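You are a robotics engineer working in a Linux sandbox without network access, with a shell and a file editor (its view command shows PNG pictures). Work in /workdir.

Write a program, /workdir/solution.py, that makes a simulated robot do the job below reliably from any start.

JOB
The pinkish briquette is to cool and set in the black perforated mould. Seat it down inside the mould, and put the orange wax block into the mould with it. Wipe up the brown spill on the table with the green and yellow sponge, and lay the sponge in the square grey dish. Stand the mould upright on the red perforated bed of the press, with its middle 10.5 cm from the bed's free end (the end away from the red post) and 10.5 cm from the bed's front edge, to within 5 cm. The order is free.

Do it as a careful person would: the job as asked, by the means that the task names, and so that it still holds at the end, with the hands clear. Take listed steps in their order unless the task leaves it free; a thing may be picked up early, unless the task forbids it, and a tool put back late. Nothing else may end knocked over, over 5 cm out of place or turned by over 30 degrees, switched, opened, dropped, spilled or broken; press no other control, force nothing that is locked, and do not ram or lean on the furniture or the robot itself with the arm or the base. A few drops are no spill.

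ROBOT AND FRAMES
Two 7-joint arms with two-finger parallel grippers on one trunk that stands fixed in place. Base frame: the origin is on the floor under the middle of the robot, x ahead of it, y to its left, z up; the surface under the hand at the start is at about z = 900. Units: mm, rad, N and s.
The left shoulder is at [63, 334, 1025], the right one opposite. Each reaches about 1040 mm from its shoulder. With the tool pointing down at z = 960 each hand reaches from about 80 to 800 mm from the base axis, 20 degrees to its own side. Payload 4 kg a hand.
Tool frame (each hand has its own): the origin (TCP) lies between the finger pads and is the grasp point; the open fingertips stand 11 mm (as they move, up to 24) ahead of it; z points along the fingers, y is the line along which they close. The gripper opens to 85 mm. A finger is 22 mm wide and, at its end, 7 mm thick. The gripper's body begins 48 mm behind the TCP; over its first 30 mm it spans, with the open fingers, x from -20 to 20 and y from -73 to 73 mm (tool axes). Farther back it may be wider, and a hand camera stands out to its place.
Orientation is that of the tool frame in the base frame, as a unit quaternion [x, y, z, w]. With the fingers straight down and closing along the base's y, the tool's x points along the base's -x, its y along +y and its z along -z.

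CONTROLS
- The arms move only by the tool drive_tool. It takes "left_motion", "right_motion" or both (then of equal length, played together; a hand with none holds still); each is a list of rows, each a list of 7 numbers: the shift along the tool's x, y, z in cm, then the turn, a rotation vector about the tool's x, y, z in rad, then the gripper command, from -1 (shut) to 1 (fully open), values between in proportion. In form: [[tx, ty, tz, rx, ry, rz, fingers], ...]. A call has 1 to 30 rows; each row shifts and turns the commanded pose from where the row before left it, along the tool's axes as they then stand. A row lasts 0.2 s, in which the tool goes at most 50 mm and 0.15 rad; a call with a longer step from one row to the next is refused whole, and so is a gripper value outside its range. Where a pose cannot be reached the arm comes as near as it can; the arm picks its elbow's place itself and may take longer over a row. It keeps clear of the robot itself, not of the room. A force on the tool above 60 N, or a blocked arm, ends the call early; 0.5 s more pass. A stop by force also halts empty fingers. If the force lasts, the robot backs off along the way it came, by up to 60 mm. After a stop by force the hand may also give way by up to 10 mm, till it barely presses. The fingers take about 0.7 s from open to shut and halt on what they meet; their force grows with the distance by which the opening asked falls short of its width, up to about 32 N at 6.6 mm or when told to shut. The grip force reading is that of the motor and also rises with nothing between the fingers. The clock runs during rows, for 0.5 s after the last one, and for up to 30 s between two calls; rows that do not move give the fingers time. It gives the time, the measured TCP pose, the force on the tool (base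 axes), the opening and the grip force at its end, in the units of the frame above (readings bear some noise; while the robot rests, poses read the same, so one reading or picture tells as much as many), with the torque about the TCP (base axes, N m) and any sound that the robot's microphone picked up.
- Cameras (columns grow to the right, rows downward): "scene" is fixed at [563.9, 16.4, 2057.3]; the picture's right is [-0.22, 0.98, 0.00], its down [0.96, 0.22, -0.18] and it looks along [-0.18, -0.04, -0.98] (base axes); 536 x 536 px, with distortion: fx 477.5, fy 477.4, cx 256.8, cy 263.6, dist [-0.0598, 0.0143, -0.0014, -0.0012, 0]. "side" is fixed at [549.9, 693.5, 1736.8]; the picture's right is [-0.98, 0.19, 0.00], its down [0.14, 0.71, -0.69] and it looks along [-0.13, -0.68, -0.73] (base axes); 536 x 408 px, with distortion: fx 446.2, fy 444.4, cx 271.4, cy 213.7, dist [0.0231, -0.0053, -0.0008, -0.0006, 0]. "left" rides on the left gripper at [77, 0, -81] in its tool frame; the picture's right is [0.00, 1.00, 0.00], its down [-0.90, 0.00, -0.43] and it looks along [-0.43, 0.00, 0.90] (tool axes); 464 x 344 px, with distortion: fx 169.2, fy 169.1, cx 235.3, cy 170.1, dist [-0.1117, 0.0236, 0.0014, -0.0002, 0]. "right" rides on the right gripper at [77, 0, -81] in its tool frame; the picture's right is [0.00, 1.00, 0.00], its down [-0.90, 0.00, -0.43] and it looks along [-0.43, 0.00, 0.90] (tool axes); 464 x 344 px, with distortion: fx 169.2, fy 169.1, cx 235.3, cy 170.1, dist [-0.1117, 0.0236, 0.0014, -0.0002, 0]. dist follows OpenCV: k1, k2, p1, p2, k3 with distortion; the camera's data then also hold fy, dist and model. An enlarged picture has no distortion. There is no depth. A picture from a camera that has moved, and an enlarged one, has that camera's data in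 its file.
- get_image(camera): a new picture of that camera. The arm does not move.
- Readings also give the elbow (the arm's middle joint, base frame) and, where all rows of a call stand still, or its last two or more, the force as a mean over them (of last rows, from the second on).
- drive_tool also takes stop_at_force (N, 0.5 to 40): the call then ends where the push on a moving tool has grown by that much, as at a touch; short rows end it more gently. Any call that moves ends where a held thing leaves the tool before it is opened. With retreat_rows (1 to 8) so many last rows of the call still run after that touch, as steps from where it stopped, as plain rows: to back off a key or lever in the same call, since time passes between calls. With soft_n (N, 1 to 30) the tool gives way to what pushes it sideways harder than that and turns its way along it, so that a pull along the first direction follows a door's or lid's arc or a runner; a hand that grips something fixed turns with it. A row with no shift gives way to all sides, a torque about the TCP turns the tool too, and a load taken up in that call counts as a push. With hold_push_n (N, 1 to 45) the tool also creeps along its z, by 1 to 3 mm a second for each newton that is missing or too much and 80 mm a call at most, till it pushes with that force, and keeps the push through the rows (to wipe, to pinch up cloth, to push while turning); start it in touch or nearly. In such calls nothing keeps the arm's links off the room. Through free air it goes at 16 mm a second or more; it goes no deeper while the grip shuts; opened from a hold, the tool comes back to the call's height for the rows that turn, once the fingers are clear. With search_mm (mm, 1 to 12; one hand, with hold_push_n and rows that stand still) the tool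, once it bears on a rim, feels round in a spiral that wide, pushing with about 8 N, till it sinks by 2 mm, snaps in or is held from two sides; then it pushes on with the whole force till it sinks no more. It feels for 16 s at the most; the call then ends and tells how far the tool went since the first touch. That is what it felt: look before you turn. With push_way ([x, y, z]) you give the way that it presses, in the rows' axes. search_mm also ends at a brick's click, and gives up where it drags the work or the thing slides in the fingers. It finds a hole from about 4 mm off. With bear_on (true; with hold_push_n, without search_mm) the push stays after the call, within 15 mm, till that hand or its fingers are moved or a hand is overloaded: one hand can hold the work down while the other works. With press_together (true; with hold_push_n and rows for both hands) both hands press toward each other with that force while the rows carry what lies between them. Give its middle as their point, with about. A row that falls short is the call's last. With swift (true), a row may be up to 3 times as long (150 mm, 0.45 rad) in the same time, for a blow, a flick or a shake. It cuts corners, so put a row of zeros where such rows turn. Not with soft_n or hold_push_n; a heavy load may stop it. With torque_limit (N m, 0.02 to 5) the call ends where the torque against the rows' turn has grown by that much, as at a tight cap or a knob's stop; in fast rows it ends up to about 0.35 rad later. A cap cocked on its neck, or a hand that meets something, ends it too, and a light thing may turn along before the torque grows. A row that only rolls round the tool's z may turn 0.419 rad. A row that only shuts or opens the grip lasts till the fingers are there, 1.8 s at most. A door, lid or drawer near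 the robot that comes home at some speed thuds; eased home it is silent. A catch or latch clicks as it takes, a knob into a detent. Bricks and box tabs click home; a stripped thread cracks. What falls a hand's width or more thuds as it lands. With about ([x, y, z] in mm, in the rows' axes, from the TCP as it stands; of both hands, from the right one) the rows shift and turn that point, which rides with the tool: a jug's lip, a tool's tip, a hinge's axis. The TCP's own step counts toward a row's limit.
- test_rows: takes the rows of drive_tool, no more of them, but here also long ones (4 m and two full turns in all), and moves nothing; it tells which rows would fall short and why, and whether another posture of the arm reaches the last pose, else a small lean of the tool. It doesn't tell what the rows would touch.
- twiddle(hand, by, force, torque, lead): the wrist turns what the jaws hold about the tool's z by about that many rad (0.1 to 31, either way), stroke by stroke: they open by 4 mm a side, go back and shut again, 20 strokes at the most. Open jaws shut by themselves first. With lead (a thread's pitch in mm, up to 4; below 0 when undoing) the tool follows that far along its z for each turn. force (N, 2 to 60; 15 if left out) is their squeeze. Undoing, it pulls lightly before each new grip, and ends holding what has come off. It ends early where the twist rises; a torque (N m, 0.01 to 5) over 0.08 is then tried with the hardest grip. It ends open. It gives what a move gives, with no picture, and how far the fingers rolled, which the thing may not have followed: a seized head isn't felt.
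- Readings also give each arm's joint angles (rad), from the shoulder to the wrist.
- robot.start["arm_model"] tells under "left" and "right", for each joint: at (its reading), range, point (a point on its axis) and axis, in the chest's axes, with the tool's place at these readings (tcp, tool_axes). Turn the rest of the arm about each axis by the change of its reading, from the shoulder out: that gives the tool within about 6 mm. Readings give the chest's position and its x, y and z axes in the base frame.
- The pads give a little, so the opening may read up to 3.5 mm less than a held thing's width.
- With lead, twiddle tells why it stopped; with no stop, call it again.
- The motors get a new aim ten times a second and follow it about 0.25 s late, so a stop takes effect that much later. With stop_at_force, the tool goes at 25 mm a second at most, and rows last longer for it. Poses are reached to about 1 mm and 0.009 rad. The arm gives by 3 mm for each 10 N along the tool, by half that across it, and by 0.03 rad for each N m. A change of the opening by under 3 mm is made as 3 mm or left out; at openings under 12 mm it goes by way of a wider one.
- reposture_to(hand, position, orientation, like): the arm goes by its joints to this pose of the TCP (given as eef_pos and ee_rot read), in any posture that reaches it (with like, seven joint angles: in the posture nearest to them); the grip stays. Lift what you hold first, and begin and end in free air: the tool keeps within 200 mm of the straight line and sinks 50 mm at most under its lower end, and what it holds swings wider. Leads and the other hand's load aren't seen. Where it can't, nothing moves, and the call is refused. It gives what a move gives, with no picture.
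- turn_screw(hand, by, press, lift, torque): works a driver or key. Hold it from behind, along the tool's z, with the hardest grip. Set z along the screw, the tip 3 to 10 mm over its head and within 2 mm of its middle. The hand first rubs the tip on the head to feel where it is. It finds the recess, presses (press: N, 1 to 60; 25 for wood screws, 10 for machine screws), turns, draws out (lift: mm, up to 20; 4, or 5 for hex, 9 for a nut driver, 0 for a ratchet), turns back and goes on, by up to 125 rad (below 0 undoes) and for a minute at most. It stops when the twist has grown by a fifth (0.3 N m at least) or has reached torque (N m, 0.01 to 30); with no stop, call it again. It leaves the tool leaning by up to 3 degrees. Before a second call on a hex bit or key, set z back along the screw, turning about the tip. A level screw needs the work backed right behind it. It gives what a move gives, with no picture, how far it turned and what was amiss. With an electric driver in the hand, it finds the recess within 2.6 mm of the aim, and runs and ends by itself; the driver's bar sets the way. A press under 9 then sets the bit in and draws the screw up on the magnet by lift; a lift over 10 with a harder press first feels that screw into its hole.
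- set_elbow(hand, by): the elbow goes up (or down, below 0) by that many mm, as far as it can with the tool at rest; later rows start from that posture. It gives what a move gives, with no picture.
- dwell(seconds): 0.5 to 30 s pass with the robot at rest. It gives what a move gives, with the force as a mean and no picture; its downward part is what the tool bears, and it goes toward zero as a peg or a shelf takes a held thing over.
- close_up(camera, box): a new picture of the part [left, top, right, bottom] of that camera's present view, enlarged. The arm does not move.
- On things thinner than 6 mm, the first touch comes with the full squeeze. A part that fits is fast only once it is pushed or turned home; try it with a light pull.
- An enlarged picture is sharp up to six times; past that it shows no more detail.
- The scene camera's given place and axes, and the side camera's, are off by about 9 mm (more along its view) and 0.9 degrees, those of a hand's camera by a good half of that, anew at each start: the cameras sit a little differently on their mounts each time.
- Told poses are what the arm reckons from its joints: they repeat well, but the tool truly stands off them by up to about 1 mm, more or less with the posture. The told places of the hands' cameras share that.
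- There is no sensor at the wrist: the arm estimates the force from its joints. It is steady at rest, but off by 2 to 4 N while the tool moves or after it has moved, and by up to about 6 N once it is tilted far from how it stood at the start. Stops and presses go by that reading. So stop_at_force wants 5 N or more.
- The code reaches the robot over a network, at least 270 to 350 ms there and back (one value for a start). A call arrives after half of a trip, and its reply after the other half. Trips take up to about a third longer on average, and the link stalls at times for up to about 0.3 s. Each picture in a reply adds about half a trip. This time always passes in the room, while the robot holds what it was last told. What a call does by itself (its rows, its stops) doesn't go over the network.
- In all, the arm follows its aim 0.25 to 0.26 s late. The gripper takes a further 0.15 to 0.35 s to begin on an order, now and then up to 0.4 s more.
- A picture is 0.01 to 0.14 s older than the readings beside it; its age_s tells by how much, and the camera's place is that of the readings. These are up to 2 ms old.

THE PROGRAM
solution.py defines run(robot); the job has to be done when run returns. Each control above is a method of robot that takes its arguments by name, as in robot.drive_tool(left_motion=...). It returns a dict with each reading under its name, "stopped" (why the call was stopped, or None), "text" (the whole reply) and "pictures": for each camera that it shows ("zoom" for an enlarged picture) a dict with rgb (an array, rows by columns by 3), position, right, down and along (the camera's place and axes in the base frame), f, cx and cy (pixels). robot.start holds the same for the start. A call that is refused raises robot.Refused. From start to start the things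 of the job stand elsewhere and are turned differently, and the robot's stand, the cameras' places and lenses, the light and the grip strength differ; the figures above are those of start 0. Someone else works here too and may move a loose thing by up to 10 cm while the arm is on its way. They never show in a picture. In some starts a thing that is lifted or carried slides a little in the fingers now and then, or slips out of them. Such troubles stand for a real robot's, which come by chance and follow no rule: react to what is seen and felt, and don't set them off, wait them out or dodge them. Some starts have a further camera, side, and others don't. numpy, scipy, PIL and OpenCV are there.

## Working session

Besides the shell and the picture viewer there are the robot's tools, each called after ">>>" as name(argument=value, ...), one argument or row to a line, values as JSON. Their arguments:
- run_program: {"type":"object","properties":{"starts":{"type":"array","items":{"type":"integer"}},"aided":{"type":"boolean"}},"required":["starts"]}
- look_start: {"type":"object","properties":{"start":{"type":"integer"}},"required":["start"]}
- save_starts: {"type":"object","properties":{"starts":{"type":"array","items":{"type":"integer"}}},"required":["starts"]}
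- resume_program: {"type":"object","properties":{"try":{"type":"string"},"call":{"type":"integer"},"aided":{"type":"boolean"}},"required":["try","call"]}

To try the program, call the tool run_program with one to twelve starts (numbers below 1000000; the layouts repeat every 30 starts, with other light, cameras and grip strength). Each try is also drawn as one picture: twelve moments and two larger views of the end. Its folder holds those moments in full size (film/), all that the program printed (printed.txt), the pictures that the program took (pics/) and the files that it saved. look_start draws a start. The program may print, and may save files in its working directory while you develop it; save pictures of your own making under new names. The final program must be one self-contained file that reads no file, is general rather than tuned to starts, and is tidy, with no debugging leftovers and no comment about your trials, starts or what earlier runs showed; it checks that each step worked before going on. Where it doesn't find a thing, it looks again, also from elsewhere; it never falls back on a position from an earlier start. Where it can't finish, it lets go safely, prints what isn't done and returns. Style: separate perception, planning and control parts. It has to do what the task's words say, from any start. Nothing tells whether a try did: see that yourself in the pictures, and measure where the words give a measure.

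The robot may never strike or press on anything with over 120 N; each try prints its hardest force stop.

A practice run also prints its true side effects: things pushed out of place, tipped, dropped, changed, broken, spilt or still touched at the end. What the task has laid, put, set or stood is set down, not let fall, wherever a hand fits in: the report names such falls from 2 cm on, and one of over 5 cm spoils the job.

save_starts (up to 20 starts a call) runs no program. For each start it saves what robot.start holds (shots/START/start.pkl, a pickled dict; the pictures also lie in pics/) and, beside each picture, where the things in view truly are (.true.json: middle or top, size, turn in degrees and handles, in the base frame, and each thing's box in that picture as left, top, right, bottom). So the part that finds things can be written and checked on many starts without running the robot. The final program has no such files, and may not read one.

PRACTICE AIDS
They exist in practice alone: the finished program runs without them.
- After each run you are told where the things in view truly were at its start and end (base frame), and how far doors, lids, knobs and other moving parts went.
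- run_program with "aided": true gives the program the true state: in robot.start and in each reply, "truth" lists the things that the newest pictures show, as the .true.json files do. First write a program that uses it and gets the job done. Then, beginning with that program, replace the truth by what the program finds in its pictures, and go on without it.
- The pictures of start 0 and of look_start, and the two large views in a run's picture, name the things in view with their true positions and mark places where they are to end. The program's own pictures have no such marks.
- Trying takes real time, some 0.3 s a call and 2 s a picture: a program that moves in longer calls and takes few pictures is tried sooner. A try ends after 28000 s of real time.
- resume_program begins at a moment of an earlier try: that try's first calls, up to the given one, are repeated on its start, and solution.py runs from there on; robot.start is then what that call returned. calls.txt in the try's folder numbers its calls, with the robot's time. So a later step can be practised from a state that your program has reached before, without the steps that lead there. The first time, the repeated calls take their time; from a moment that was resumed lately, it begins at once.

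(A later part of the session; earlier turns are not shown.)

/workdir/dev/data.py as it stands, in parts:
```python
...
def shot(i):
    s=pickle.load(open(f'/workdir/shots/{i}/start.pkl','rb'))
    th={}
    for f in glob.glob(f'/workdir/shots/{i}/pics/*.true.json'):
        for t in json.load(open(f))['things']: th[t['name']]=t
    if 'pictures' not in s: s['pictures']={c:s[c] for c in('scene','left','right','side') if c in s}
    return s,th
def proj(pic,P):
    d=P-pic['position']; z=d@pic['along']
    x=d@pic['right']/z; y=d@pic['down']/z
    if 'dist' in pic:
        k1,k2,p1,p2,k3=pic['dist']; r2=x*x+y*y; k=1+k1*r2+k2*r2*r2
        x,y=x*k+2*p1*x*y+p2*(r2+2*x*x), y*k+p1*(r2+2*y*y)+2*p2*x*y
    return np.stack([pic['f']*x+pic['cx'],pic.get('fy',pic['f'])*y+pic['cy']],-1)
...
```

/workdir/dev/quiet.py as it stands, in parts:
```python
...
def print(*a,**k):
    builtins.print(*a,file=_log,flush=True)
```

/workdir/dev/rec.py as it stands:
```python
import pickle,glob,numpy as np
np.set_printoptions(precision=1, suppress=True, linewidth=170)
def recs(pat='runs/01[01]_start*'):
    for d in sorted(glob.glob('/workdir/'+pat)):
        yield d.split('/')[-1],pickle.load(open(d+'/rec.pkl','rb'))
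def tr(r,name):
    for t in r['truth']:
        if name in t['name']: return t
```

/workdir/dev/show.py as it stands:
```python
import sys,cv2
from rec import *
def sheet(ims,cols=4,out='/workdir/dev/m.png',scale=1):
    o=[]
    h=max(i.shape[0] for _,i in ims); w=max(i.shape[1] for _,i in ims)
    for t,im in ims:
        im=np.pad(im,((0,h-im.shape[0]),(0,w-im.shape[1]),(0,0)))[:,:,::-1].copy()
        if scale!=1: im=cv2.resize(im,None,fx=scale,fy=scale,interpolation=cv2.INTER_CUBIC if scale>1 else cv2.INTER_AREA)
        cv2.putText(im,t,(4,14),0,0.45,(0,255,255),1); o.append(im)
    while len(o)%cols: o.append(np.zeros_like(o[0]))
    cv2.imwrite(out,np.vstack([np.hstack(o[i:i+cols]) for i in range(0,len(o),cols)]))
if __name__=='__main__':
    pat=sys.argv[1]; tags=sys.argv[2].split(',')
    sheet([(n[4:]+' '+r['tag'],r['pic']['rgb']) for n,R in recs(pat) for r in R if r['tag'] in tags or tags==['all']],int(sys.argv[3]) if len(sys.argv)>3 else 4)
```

View /workdir/dev/m.png

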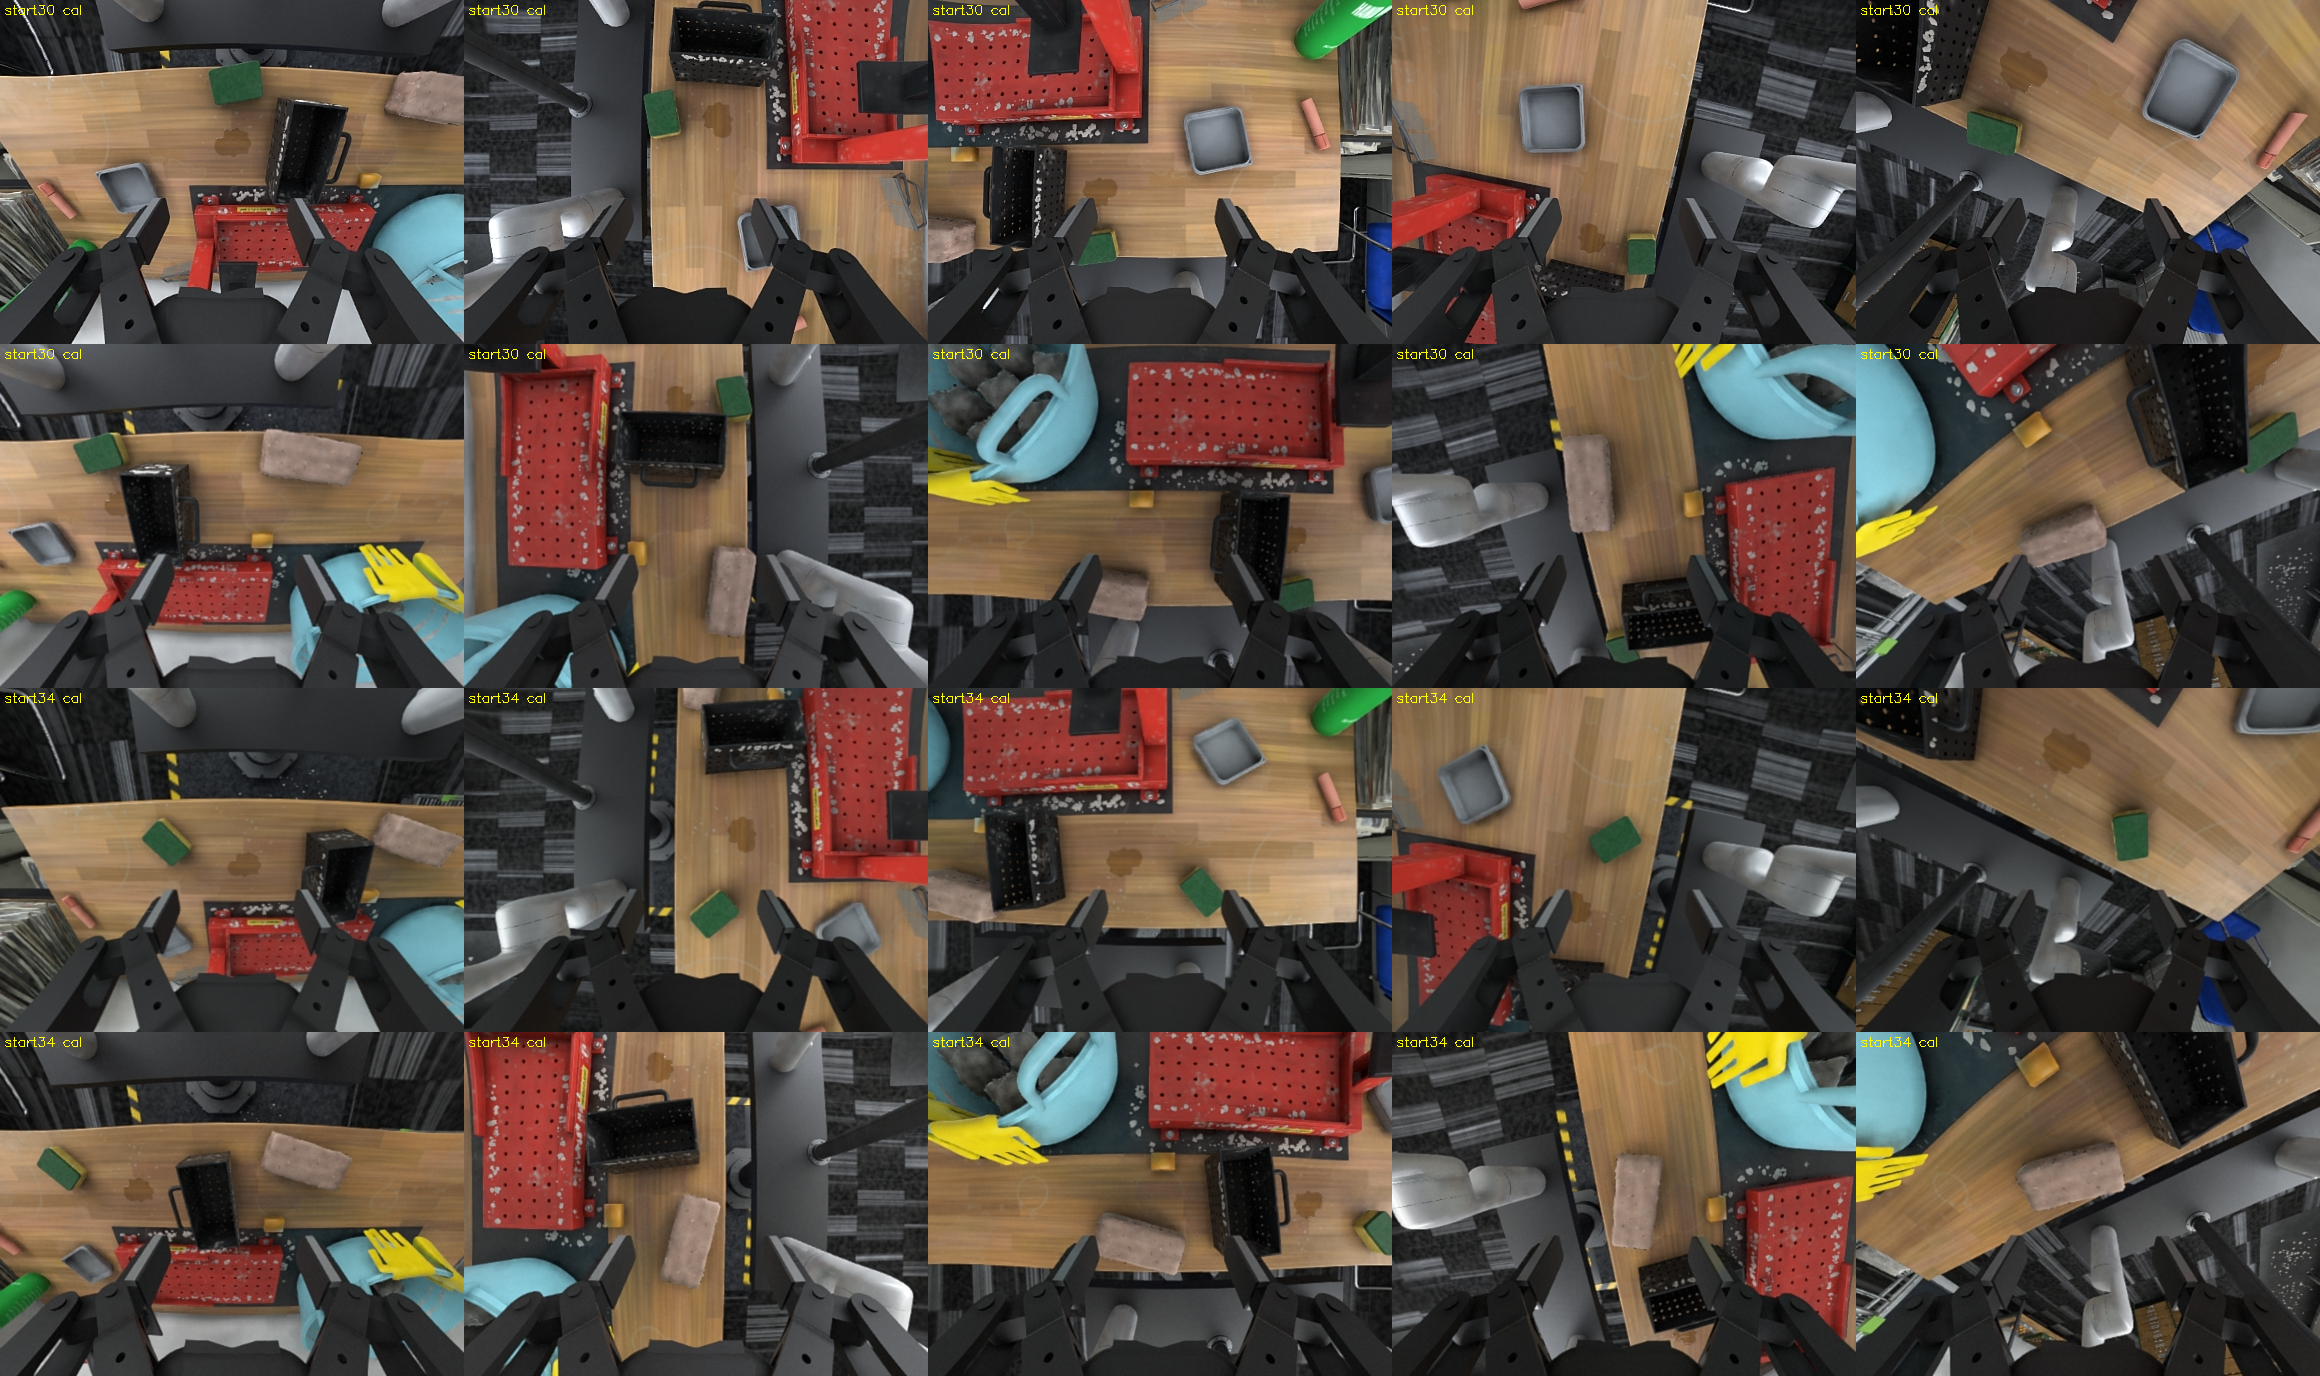

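```bash
cd /workdir/dev; cat > cal0.py <<'EOF'
from rec import *
import cv2,time,itertools
from scipy.spatial.transform import Rotation as Rot
from scipy.optimize import least_squares
from data import proj
def ortho(pic,z,x0,x1,y0,y1,res,img):
    X,Y=np.meshgrid(np.arange(x0,x1,res),np.arange(y0,y1,res),indexing='ij')
    P=np.stack([X,Y,X*0+z],-1); d=P-pic['position']
    ok=(d@pic['along'])/np.linalg.norm(d,axis=-1)>0.5
    uv=proj(pic,P).astype(np.float32); uv[~ok]=-10
    return cv2.remap(img,uv[...,0],uv[...,1],cv2.INTER_CUBIC)
sift=cv2.SIFT_create(3000,contrastThreshold=0.01)
def feats(r,x0=150,y0=-750,res=1.5):
    pic=r['pic']; g=cv2.cvtColor(pic['rgb'],cv2.COLOR_RGB2GRAY)
    m=np.full(g.shape,255,np.uint8); m[190:]=0; m[:3]=0; m[:,:3]=0; m[:,-3:]=0
    o=ortho(pic,910,x0,1000,y0,750,res,g); mo=cv2.erode(ortho(pic,910,x0,1000,y0,750,res,m),np.ones((9,9),np.uint8))
    k=sift.detect(o,(mo>200).astype(np.uint8))
    k=list({(round(a.pt[0],2),round(a.pt[1],2)):a for a in k}.values())
    for a in k: a.angle=0
    k,d=sift.compute(o,k)
    P=np.array([[x0+a.pt[1]*res,y0+a.pt[0]*res,910] for a in k])
    ray=P-pic['position']; ray/=np.linalg.norm(ray,axis=1)[:,None]
    return P,ray,d
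def calibrate(rs,plane=True,verbose=False):
    F=[feats(r) for r in rs]
    M=[]
    for i,j in itertools.combinations(range(len(rs)),2):
        D=np.linalg.norm(F[i][0][:,None]-F[j][0][None],axis=-1)<70
        a,b=F[i][2],F[j][2]; C=np.sqrt(np.maximum((a*a).sum(1)[:,None]+(b*b).sum(1)[None]-2*a@b.T,0)); C[~D]=1e4
        s=np.argsort(C,1)[:,:2]; ar=np.arange(len(a))
        ok=(C[ar,s[:,0]]<0.75*C[ar,s[:,1]])&(C[ar,s[:,0]]<250)&(C.argmin(0)[s[:,0]]==ar)
        M+=[(i,j,k,s[k,0]) for k in np.flatnonzero(ok)]
    M=np.array(M)
    Rs=np.array([r['R'] for r in rs]); C=np.array([r['pic']['position'] for r in rs])
    ra=np.array([Rs[i].T@F[i][1][k] for i,j,k,l in M]); rb=np.array([Rs[j].T@F[j][1][l] for i,j,k,l in M])
    def geo(x):
        Q=Rot.from_rotvec(x[3:6]/300).as_matrix()
        ca=(C+Rs@x[:3])[M[:,0]]; cb=(C+Rs@x[:3])[M[:,1]]
        a=np.einsum('nij,nj->ni',Rs[M[:,0]],ra@Q.T); b=np.einsum('nij,nj->ni',Rs[M[:,1]],rb@Q.T)
        n=np.cross(a,b); s=np.linalg.norm(n,axis=1); n/=s[:,None]
        gap=((cb-ca)*n).sum(1); t=(np.cross(cb-ca,b)*n).sum(1)/s
        return gap,(ca+a*t[:,None])[:,2],s
    x=np.zeros(6)
    for sc in (4,1.5,0.7):
        x=least_squares(lambda x:np.r_[geo(x)[0],x/np.array([5,5,5,3,3,3])*sc],x,loss='cauchy',f_scale=sc).x
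    gap,z,s=geo(x); inl=abs(gap)<1.5
    h,e=np.histogram(z[inl&(s>0.15)],np.arange(880,920,1.)); z0=e[np.convolve(h,np.ones(5),'same').argmax()]+.5
    z0=np.median(z[inl&(abs(z-z0)<4)&(s>.15)])
    x1=x.copy()
    if plane:
        on=inl&(abs(z-z0)*s<1.5)&(s>.15)
        def f(x):
            gap,z,s=geo(x); return np.r_[gap,((z-900)*s)[on]*0.7]
        x=least_squares(f,x,loss='cauchy',f_scale=1.5).x
        x=least_squares(f,x,loss='cauchy',f_scale=.7).x
    if verbose: print('   n',len(M),inl.sum(),'rms %.2f'%np.std(gap[inl]),'z0 %.1f'%z0,on.sum(),'free',x1,'plane',x)
    return x
if __name__=='__main__':
    out={}
    for n,R in recs():
        print(n)
        for side in('left','right'):
            t=time.time()
            out[n,side]=calibrate([r for r in R if r['tag']=='cal' and r['cam']==side],verbose=True)
    print(time.time()-t)
    pickle.dump(out,open('cal.pkl','wb'))
EOF
python3 cal0.py
```

```text
010_start2
   n 677 463 rms 0.60 z0 902.5 150 free [-5.1 -1.7 -1.3 -1.4 -1.2 -0.1] plane [-5.2 -1.7 -0.6 -1.2 -1.1 -0.5]
   n 932 690 rms 0.59 z0 900.0 407 free [10.9  1.9  0.2 -2.1  2.7  0.7] plane [10.9  1.9  0.5 -2.1  2.6  0.6]
010_start3
   n 651 456 rms 0.59 z0 902.5 145 free [-3.   2.   3.1  1.4  1.6  0. ] plane [-2.8  2.   3.5  1.6  1.6 -0.6]
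   n 1120 763 rms 0.63 z0 901.2 477 free [ 1.1 -1.  -2.4  0.5  0.7 -0.9] plane [ 1.5 -0.9 -1.9  0.4  0.5 -0.7]
011_start30
   n 881 667 rms 0.56 z0 899.6 256 free [ 2.5  2.4  4.5  2.2 -0.3  0.4] plane [ 2.4  2.5  5.1  2.2 -0.4  0.5]
   n 1092 818 rms 0.59 z0 899.8 552 free [-2.9  6.1 -1.8  0.4 -1.2 -0.9] plane [-2.7  6.  -1.7  0.4 -1.3 -1. ]
011_start31
   n 674 527 rms 0.58 z0 899.0 172 free [-0.9 -3.5 -3.2  0.1 -1.7 -2.3] plane [-1.1 -3.4 -2.4  0.1 -1.9 -2.4]
   n 512 346 rms 0.65 z0 900.4 181 free [ 5.7 -3.1 -6.8  2.2 -1.1 -1.2] plane [ 6.  -3.1 -6.5  2.2 -1.3 -1.2]
011_start34
   n 1014 744 rms 0.60 z0 900.6 300 free [-4.3  1.6  5.2  0.3 -0.8 -1.7] plane [-4.2  1.6  5.5  0.3 -0.9 -1.8]
   n 811 612 rms 0.59 z0 900.8 344 free [ 0.7  0.5 -6.4  1.5  3.7  0.2] plane [ 1.   0.4 -5.9  1.4  3.5  0.4]
011_start35
   n 802 576 rms 0.59 z0 904.9 205 free [-13.3   0.7   9.   -1.2  -0.8  -0.7] plane [-13.1   0.7  10.1  -0.7  -0.6  -1.7]
   n 755 473 rms 0.65 z0 900.5 251 free [-0.7 -0.7  2.3  0.9 -1.1 -0.8] plane [-0.5 -0.7  3.1  0.9 -1.3 -0.7]
011_start36
   n 752 546 rms 0.59 z0 905.2 185 free [-5.   0.2 -0.6 -1.2 -0.9 -0.7] plane [-4.6  0.3  0.1 -0.7 -0.8 -1.7]
   n 973 646 rms 0.63 z0 900.2 384 free [-3.3  0.3 -3.4  2.8 -1.5 -4.4] plane [-3.3  0.2 -3.1  2.8 -1.6 -4.5]
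011_start37
   n 1094 838 rms 0.58 z0 899.4 375 free [-2.   3.7  1.5 -3.7 -0.7  0.7] plane [-2.1  3.8  2.  -3.8 -0.8  0.8]
   n 827 651 rms 0.56 z0 901.2 365 free [-1.6  3.7  3.9 -0.4  0.6  1.8] plane [-1.4  3.8  4.4 -0.5  0.4  2. ]
011_start38
   n 828 593 rms 0.56 z0 904.4 210 free [ 2.8 -1.1 -1.   2.4 -1.   2.5] plane [ 3.1 -1.  -0.2  2.6 -1.   2.1]
   n 629 393 rms 0.66 z0 899.0 228 free [4.  8.4 4.7 0.8 1.3 3.1] plane [3.9 8.  5.5 0.8 1.1 2.8]
011_start40
   n 827 542 rms 0.61 z0 905.7 158 free [ 1.5  2.7 -4.3  1.2 -1.6 -1.1] plane [ 1.7  2.7 -3.   1.5 -1.7 -1.9]
   n 733 496 rms 0.65 z0 901.3 228 free [-6.4  1.4  4.3  2.   0.9 -4.1] plane [-6.5  1.4  5.   2.   0.9 -4.2]
011_start41
   n 981 710 rms 0.53 z0 901.5 319 free [-6.4  2.5  9.6  1.7  0.4  1. ] plane [-6.1  2.5 10.3  1.8  0.4  0.7]
   n 1097 809 rms 0.59 z0 900.3 522 free [ 5.3  5.7 -8.4  1.1 -0.2 -1.5] plane [ 5.5  5.7 -7.9  1.1 -0.4 -1.6]
011_start43
   n 663 461 rms 0.62 z0 900.6 152 free [ 0.3 -5.4 13.2  1.3  1.9  0.3] plane [ 0.3 -5.5 13.4  1.4  2.   0.1]
   n 1089 821 rms 0.58 z0 899.9 504 free [  3.2  -1.7 -13.3   1.4  -1.6   1.8] plane [  3.4  -1.9 -13.    1.3  -1.8   1.7]
1.841193675994873/workdir/dev/cal0.py:10: RuntimeWarning: overflow encountered in cast
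  uv=proj(pic,P).astype(np.float32); uv[~ok]=-10
```

```bash
cd /workdir/dev; cat > col.py <<'EOF'
from rec import *
import cv2
from data import proj,shot
from scipy.spatial.transform import Rotation as Rot
np.set_printoptions(precision=2)
CAL=pickle.load(open('cal.pkl','rb'))
def fix(n,r):
    p=dict(r['pic'])
    if r['cam'] in('left','right'):
        x=CAL[n,r['cam']]; R=r['R']; Q=R@Rot.from_rotvec(x[3:]/300).as_matrix()@R.T
        p['position']=p['position']+R@x[:3]
        for k in('right','down','along'): p[k]=Q@np.array(p[k])
    return p
def lg(rgb):
    l=np.log(rgb.astype(np.float32)+6); return np.stack([l[...,0]-l[...,1],l[...,2]-l[...,1],l[...,1]],-1)
def wood(p):
    X,Y=np.meshgrid(np.arange(300,700,8.),np.arange(-600,500,8.)); P=np.stack([X,Y,X*0+900],-1).reshape(-1,3)
    P=P[(P-p['position'])@p['along']/np.linalg.norm(P-p['position'],axis=1)>0.55]
    uv=np.round(proj(p,P)).astype(int); h,w=p['rgb'].shape[:2]
    uv=uv[(uv[:,0]>0)&(uv[:,0]<w)&(uv[:,1]>0)&(uv[:,1]<h)]
    c=lg(p['rgb'][uv[:,1],uv[:,0]]); c=c[(c[:,0]>.1)&(c[:,0]<.55)&(c[:,1]<-.15)&(c[:,2]>4.2)]
    return np.median(c,0),len(c)
def samp(p,c,yaw,sx,sy,z):
    a,b=np.meshgrid(np.linspace(-sx,sx,12),np.linspace(-sy,sy,12)); s,k=np.sin(np.radians(yaw)),np.cos(np.radians(yaw))
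    P=np.stack([c[0]+k*a-s*b,c[1]+s*a+k*b,a*0+z],-1).reshape(-1,3)
    uv=proj(p,P).astype(np.float32)
    return lg(cv2.remap(p['rgb'],uv[None,:,0],uv[None,:,1],cv2.INTER_LINEAR)[0])
if __name__=='__main__':
  S={}
  for n,R in recs():
    W={}
    for cam in('left','right','scene'):
        w=np.array([wood(fix(n,r))[0] for r in R if r['cam']==cam and r['tag'] in('cal','scene0','scene1','scene2','briq1','mould1','wax1','sponge1','spill0','dish1')])
        W[cam]=np.median(w,0); print(n,cam,W[cam],'sd',w.std(0))
    for r in R:
        p=fix(n,r); cam=r['cam']
        def add(k,*a): S.setdefault((k,r['tag']),[]).append(samp(p,*a)-W[cam])
        if r['tag'] in('briq1','briq2','briq_in','briq_over','scene0'):
            t=tr(r,'wet'); add('briq',t['centre'],t['yaw'],25,40,t['centre'][2]+28)
        if r['tag'] in('wax1','wax2','wax_in','wax_over'):
            t=tr(r,'wax b')
            if t and cam=='left': add('wax',t['centre'],t['yaw'],18,11,t['centre'][2]+11)
        if r['tag'] in('sponge1','sponge2','sponge_in'):
            t=tr(r,'sponge'); add('sponge',t['centre'],0,15,15,t['top_z'])
        if r['tag'] in('dish1',):
            t=tr(r,'dish'); add('dish',t['centre'],t['yaw'],55,55,925)
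        if r['tag'] in('mould1','mould_bed'):
            t=tr(r,'mould'); c=np.array(t['centre'][:2])+20*np.array([np.cos(np.radians(t['yaw'])),np.sin(np.radians(t['yaw']))]); add('mould',c,t['yaw'],44,70,t['centre'][2]+50)
        if r['tag']=='mould_bed_far':
            t=tr(r,'loading'); add('bed',np.array(t['top'])+[0,-140,0],0,60,30,945)
        if r['tag']=='spill0':
            t=[tr(q,'loading') for q in R if tr(q,'loading')][0]; add('spill',np.array(t['top'])+[-285,-270,0],0,12,12,900); add('wood',np.array(t['top'])+[-285,-150,0],0,70,50,900)
  for k,v in sorted(S.items()):
    med=np.array([np.median(a,0) for a in v]); al=np.vstack(v)
    print(k,'med range',med.min(0),med.max(0),'px 5/95',np.percentile(al,5,0),np.percentile(al,95,0))
EOF
python3 col.py 2>&1 | grep -v Warn
```

```text
010_start2 left [ 0.27 -0.33  4.77] sd [0.   0.02 0.1 ]
010_start2 right [ 0.23 -0.29  4.87] sd [0.01 0.01 0.05]
010_start2 scene [ 0.23 -0.3   4.74] sd [0.   0.   0.03]
010_start3 left [ 0.24 -0.33  4.74] sd [0.   0.02 0.05]
010_start3 right [ 0.22 -0.31  4.89] sd [0.   0.02 0.04]
010_start3 scene [ 0.24 -0.33  4.78] sd [0.   0.   0.01]
011_start30 left [ 0.22 -0.31  4.69] sd [0.01 0.02 0.07]
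011_start30 right [ 0.23 -0.29  4.86] sd [0.   0.01 0.06]
011_start30 scene [ 0.23 -0.31  4.67] sd [0.   0.   0.01]
011_start31 left [ 0.26 -0.33  4.79] sd [0.   0.01 0.05]
011_start31 right [ 0.26 -0.3   4.8 ] sd [0.   0.   0.04]
011_start31 scene [ 0.28 -0.34  4.8 ] sd [0.   0.   0.02]
011_start34 left [ 0.24 -0.34  4.75] sd [0.01 0.02 0.04]
011_start34 right [ 0.22 -0.31  4.77] sd [0.01 0.03 0.04]
011_start34 scene [ 0.23 -0.31  4.72] sd [0.   0.   0.02]
011_start35 left [ 0.25 -0.33  4.67] sd [0.01 0.02 0.04]
011_start35 right [ 0.27 -0.3   4.79] sd [0.   0.01 0.04]
011_start35 scene [ 0.28 -0.33  4.71] sd [0.   0.   0.02]
011_start36 left [ 0.25 -0.35  4.74] sd [0.   0.02 0.06]
011_start36 right [ 0.23 -0.31  4.89] sd [0.01 0.02 0.04]
011_start36 scene [ 0.26 -0.31  4.8 ] sd [0.   0.   0.02]
011_start37 left [ 0.23 -0.34  4.73] sd [0.   0.02 0.04]
011_start37 right [ 0.27 -0.34  4.8 ] sd [0.01 0.02 0.04]
011_start37 scene [ 0.25 -0.34  4.92] sd [0.   0.   0.02]
011_start38 left [ 0.21 -0.29  4.83] sd [0.   0.02 0.1 ]
011_start38 right [ 0.25 -0.31  4.8 ] sd [0.   0.01 0.03]
011_start38 scene [ 0.22 -0.31  4.88] sd [0.   0.01 0.02]
011_start40 left [ 0.25 -0.37  4.77] sd [0.   0.02 0.07]
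011_start40 right [ 0.29 -0.37  4.84] sd [0.   0.01 0.04]
011_start40 scene [ 0.21 -0.32  4.75] sd [0.   0.   0.01]
011_start41 left [ 0.26 -0.34  4.82] sd [0.   0.02 0.04]
011_start41 right [ 0.22 -0.3   4.81] sd [0.01 0.03 0.05]
011_start41 scene [ 0.24 -0.32  4.74] sd [0.   0.   0.01]
011_start43 left [ 0.31 -0.36  4.74] sd [0.   0.01 0.08]
011_start43 right [ 0.25 -0.34  4.87] sd [0.01 0.03 0.09]
011_start43 scene [ 0.27 -0.37  4.87] sd [0.   0.   0.02]
('bed', 'mould_bed_far') med range [ 0.68  0.21 -0.74] [ 0.73  0.25 -0.53] px 5/95 [ 0.04  0.19 -1.19] [ 0.8   0.32 -0.48]
('briq', 'briq1') med range [-0.09  0.21 -0.02] [-0.07  0.23  0.29] px 5/95 [-0.1   0.2  -0.05] [-0.06  0.24  0.28]
('briq', 'briq2') med range [-0.08  0.21  0.  ] [-0.07  0.23  0.13] px 5/95 [-0.1   0.2  -0.05] [-0.06  0.25  0.18]
('briq', 'briq_in') med range [-0.08  0.2  -0.38] [-0.06  0.23 -0.21] px 5/95 [-0.09  0.19 -0.5 ] [-0.05  0.24 -0.14]
('briq', 'briq_over') med range [-0.08  0.21 -0.16] [-0.07  0.24  0.02] px 5/95 [-0.09  0.2  -0.24] [-0.05  0.25  0.04]
('briq', 'scene0') med range [-0.09  0.22 -0.06] [-0.07  0.23  0.06] px 5/95 [-0.1   0.2  -0.17] [-0.06  0.24  0.12]
('dish', 'dish1') med range [-0.28  0.33 -0.36] [-0.27  0.35 -0.11] px 5/95 [-0.29  0.3  -0.86] [-0.25  0.36  0.1 ]
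('mould', 'mould1') med range [-0.25  0.29 -1.73] [-0.2   0.34 -1.53] px 5/95 [-0.32  0.24 -2.33] [-0.15  0.41 -0.82]
('mould', 'mould_bed') med range [-0.23  0.31 -1.78] [-0.18  0.35 -1.51] px 5/95 [-0.3   0.24 -2.34] [-0.05  0.42 -0.88]
('spill', 'spill0') med range [ 0.08 -0.2  -0.35] [ 0.1  -0.15 -0.2 ] px 5/95 [ 0.07 -0.22 -0.38] [ 0.11 -0.13 -0.19]
('sponge', 'sponge1') med range [-0.84 -0.11 -0.46] [-0.81 -0.08 -0.28] px 5/95 [-0.88 -0.12 -0.46] [-0.77 -0.06 -0.26]
('sponge', 'sponge2') med range [-0.84 -0.11 -0.47] [-0.81 -0.08 -0.29] px 5/95 [-0.87 -0.12 -0.5 ] [-0.76 -0.05 -0.28]
('sponge', 'sponge_in') med range [-0.82 -0.11 -0.51] [-0.8  -0.08 -0.32] px 5/95 [-0.86 -0.13 -0.53] [-0.75 -0.05 -0.3 ]
('wax', 'wax1') med range [ 0.05 -0.54  0.01] [ 0.05 -0.48  0.25] px 5/95 [-0.01 -0.63 -0.23] [ 0.12 -0.24  0.45]
('wax', 'wax2') med range [ 0.04 -0.51  0.05] [ 0.05 -0.47  0.2 ] px 5/95 [-0.01 -0.63 -0.29] [ 0.13 -0.17  0.47]
('wax', 'wax_in') med range [ 0.06 -0.5  -0.17] [ 0.08 -0.45  0.05] px 5/95 [ 0.01 -0.64 -0.4 ] [ 0.1  -0.21  0.26]
('wax', 'wax_over') med range [ 0.06 -0.38 -0.27] [ 0.06 -0.34 -0.08] px 5/95 [-0.03 -0.54 -0.59] [ 0.09 -0.02  0.35]
('wood', 'spill0') med range [ 0.03 -0.   -0.15] [ 0.04  0.03 -0.03] px 5/95 [-0.12 -0.04 -0.9 ] [ 0.05  0.25 -0.01]
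```

```bash
cd /workdir/dev; python3 show.py 'runs/011_start3[04]' mould1,mould2,mould_bed,mould_bed_far,briq1,briq_side,briq_over,briq_in,wax1,wax2,wax_over,wax_in,spill0,spill1,sponge2,dish1,sponge_over,sponge_in 6; python3 - <<'EOF'
import cv2; im=cv2.imread('/workdir/dev/m.png'); cv2.imwrite('/workdir/dev/m.png',cv2.resize(im,None,fx=.72,fy=.72,interpolation=cv2.INTER_AREA))
EOF
```

```text
(no output)
```

View /workdir/dev/m.png

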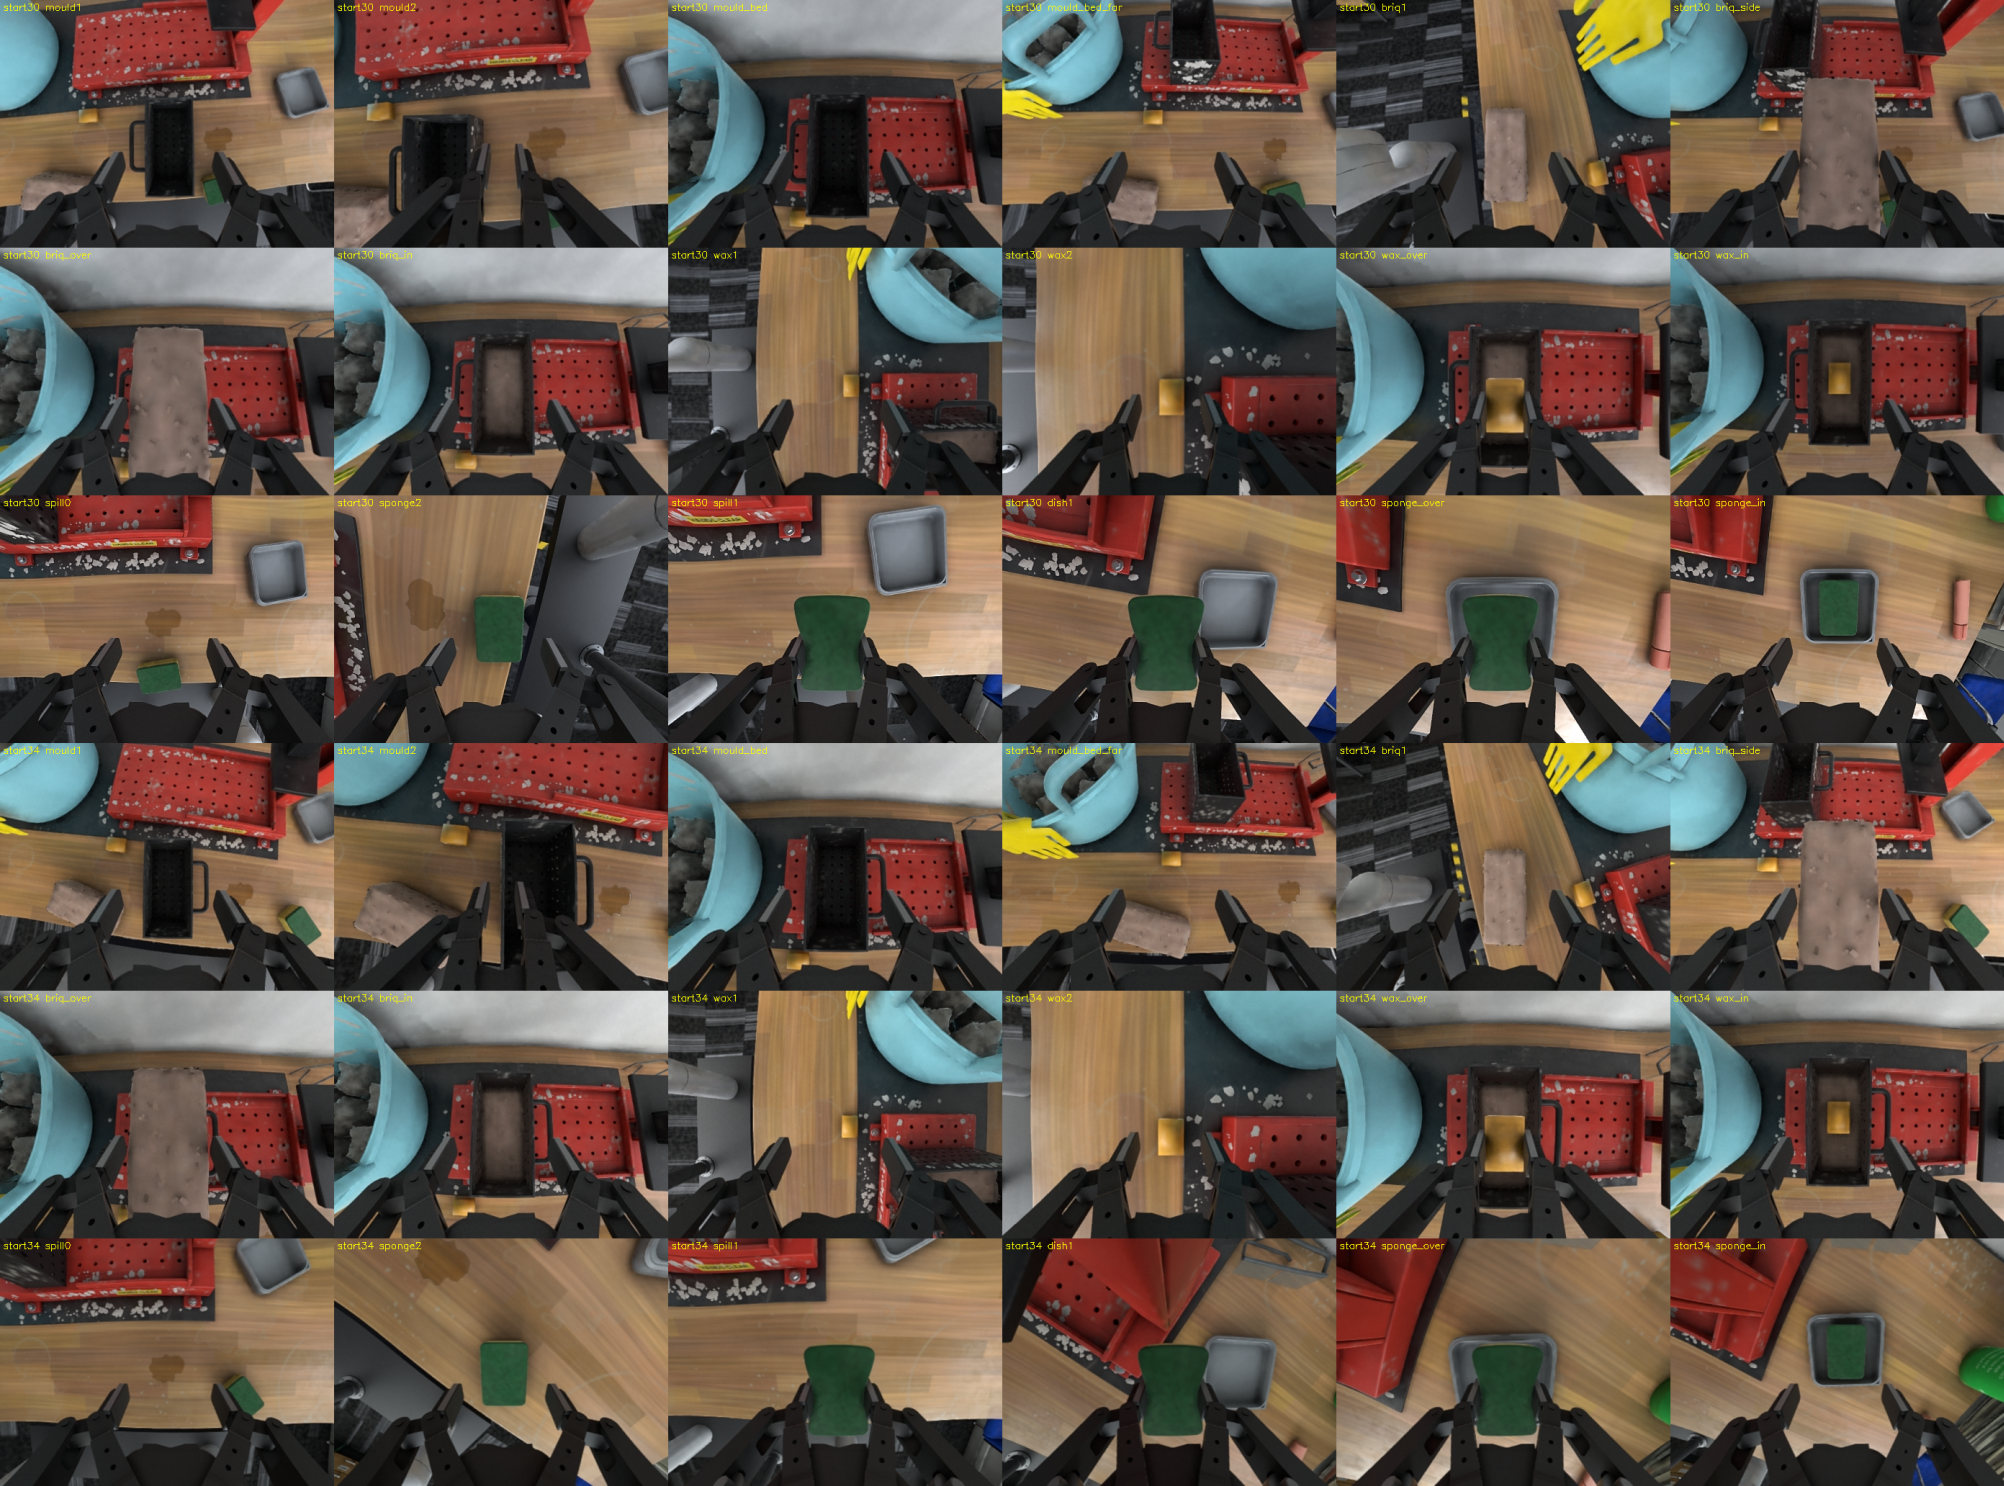

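```bash
cd /workdir/dev; cat > t2.py <<'EOF'
from col import *
from data import ortho
from show import sheet
for i in range(20):
    s,th=shot(i); print(i,s['left_eef_pos'],s['left_ee_rot'],np.round(s['left_joint angles'],1),s['right_eef_pos'],np.round(s['right_joint angles'],1),'side' in s['pictures'])
print([j['range'] for j in s['arm_model']['left']['joints']] if 'joints' in s['arm_model']['left'] else s['arm_model']['left'])
ims=[]
for n,R in recs('runs/011_start3[04]'):
    b=np.array([tr(q,'loading') for q in R if tr(q,'loading')][0]['top'])
    for r in R:
        p=fix(n,r)
        if r['tag']=='cal' and r is R[2] or r is R[7]:
            o=ortho(p,945,b[0]-250,b[0]+250,b[1]-450,b[1]+250,1.0)
            cv2.rectangle(o,(450-385,250-105),(450+105,250+105),(0,255,0),1); ims.append((n,o))
        if r['tag']=='spill0': ims.append((n,ortho(p,900,b[0]-285-100,b[0]-285+100,b[1]-270-140,b[1]-270+140,0.4)))
        if r['tag'] in('mould_bed','mould1'): ims.append((n,cv2.resize((255*(p['rgb'][60:310,60:410]/255.)**.55).astype(np.uint8),None,fx=2,fy=2,interpolation=cv2.INTER_CUBIC)))
sheet(ims,3)
EOF
python3 t2.py 2>&1 | grep -v Warn
```

```text
0 [325.4, 188.3, 1222.1] [0.001, 1.0, 0.0, -0.001] [ 0.7 -0.   0.2  1.3  0.   1.8  2.7] [342.6, -156.6, 1190.9] [ 0.5  0.1 -0.   1.3  0.   1.7  2.6] True
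1 [346.7, 146.6, 1191.6] [0.003, 1.0, 0.002, 0.001] [ 0.5  0.1 -0.1  1.3  0.   1.8  2.6] [363.7, -97.0, 1190.9] [ 0.6  0.2 -0.   1.2  0.   1.8  2.5] True
2 [337.7, 165.2, 1191.3] [0.001, 1.0, 0.0, 0.001] [ 0.5  0.  -0.1  1.4  0.   1.7  2.6] [339.4, -162.8, 1191.2] [ 0.5  0.  -0.   1.4  0.   1.7  2.6] True
3 [347.1, 145.1, 1191.1] [0.0, 1.0, 0.0, 0.0] [ 0.4  0.1 -0.2  1.3  0.   1.8  2.6] [347.8, -143.0, 1190.6] [0.6 0.1 0.  1.3 0.  1.8 2.6] True
4 [341.2, 159.1, 1226.4] [-0.001, 1.0, 0.0, 0.0] [ 0.4  0.1 -0.2  1.2  0.   1.9  2.6] [346.4, -147.6, 1190.8] [0.6 0.1 0.  1.3 0.  1.8 2.6] True
5 [335.3, 169.8, 1191.1] [0.0, 1.0, 0.0, 0.0] [ 0.4  0.  -0.1  1.4  0.   1.7  2.6] [334.4, -171.6, 1190.4] [ 0.5  0.  -0.   1.4  0.   1.7  2.6] True
6 [348.1, 141.1, 1190.9] [0.0, 1.0, 0.0, 0.0] [ 0.6  0.1  0.   1.3 -0.   1.8  2.6] [362.1, -101.8, 1191.0] [ 0.6  0.2 -0.   1.2  0.   1.8  2.5] True
7 [357.5, 116.3, 1191.9] [0.002, 1.0, -0.001, 0.001] [ 0.6  0.1 -0.   1.2  0.   1.8  2.5] [332.1, -176.0, 1190.3] [0.5 0.  0.  1.4 0.  1.7 2.6] True
8 [345.3, 148.6, 1215.4] [0.001, 1.0, 0.0, 0.0] [ 0.4  0.1 -0.1  1.2  0.   1.8  2.6] [334.3, -173.0, 1190.9] [0.6 0.  0.1 1.4 0.  1.7 2.6] True
9 [354.8, 126.0, 1191.1] [-0.002, 1.0, 0.0, 0.001] [ 0.5  0.1 -0.1  1.3  0.   1.8  2.5] [357.0, -118.8, 1190.8] [ 0.6  0.1 -0.   1.2  0.   1.8  2.5] True
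10 [357.0, 118.3, 1211.5] [0.001, 1.0, 0.0, 0.0] [ 0.5  0.2 -0.2  1.2  0.   1.8  2.5] [347.0, -146.8, 1216.4] [ 0.5  0.1 -0.   1.2  0.   1.8  2.6] True
11 [350.8, 136.6, 1191.1] [0.0, 1.0, 0.0, 0.0] [ 0.5  0.1 -0.1  1.3  0.   1.8  2.5] [334.8, -171.7, 1191.2] [0.5 0.  0.  1.4 0.  1.7 2.6] True
12 [335.0, 171.3, 1191.2] [0.0, 1.0, 0.0, 0.0] [0.5 0.  0.  1.4 0.  1.7 2.6] [339.0, -163.4, 1190.8] [ 0.5  0.  -0.   1.4  0.   1.7  2.6] True
13 [329.9, 181.7, 1191.4] [0.0, 1.0, 0.0, 0.001] [ 0.5 -0.   0.   1.4  0.   1.7  2.6] [365.2, -89.5, 1190.4] [ 0.6  0.2 -0.   1.2  0.   1.8  2.5] True
14 [381.8, 257.6, 1191.6] [-0.001, 1.0, -0.001, 0.0] [ 2.2 -0.5  1.3  1.4  0.5  1.9  2.4] [368.0, -76.4, 1190.7] [ 0.6  0.2 -0.1  1.1  0.   1.8  2.4] True
15 [326.7, 186.5, 1190.9] [0.0, 1.0, 0.0, 0.0] [ 0.4 -0.  -0.   1.4  0.   1.7  2.7] [369.2, -72.1, 1191.2] [ 0.7  0.2 -0.   1.1  0.   1.8  2.4] True
16 [335.7, 170.3, 1191.3] [0.0, 1.0, -0.001, 0.0] [0.5 0.  0.  1.4 0.  1.7 2.6] [360.0, -110.6, 1190.8] [ 0.6  0.2 -0.   1.2  0.   1.8  2.5] True
17 [332.8, 174.8, 1191.1] [0.0, 1.0, 0.0, 0.0] [ 0.5  0.  -0.   1.4  0.   1.7  2.6] [357.0, -118.4, 1228.6] [ 0.6  0.2 -0.1  1.1  0.   1.9  2.5] True
18 [355.1, 125.2, 1191.3] [0.0, 1.0, 0.0, 0.002] [ 0.6  0.1 -0.1  1.3  0.   1.8  2.5] [338.5, -164.8, 1233.2] [ 0.5  0.1 -0.   1.2  0.   1.9  2.6] True
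19 [352.4, 133.8, 1191.1] [0.0, 1.0, 0.0, 0.0] [ 0.5  0.1 -0.1  1.3  0.   1.8  2.5] [342.9, -155.3, 1231.8] [ 0.5  0.1 -0.1  1.2  0.   1.9  2.6] True
{'at': [0.50754, 0.10542, -0.0939, 1.28299, 0.01117, 1.75371, 2.5419], 'range': [[-3.05433, 3.05433], [-2.19911, 2.19911], [-3.05433, 3.05433], [0.03491, 2.53073], [-3.05433, 3.05433], [-2.04204, 2.04204], [-3.05433, 3.05433]], 'point': [[60.0, 330.0, -128.4], [62.6, 334.7, 0.0], [85.0, 329.5, 209.2], [100.8, 313.5, 418.5], [266.4, 192.7, 456.5], [352.4, 133.8, 475.7], [352.4, 133.8, 308.3]], 'axis': [[0.0, 0.0, -1.0], [0.486, 0.874, 0.0], [0.0919, -0.0511, 0.9945], [0.5653, 0.8248, -0.0099], [0.8121, -0.5544, 0.1818], [0.5637, 0.826, 0.0011], [0.0006, 0.0009, -1.0]], 'slides': [False, False, False, False, False, False, False], 'tcp': [352.5, 133.9, 166.2], 'tool_axes': [[-1.0, -0.0009, -0.0006], [-0.0009, 1.0, 0.0009], [0.0006, 0.0009, -1.0]]}
```

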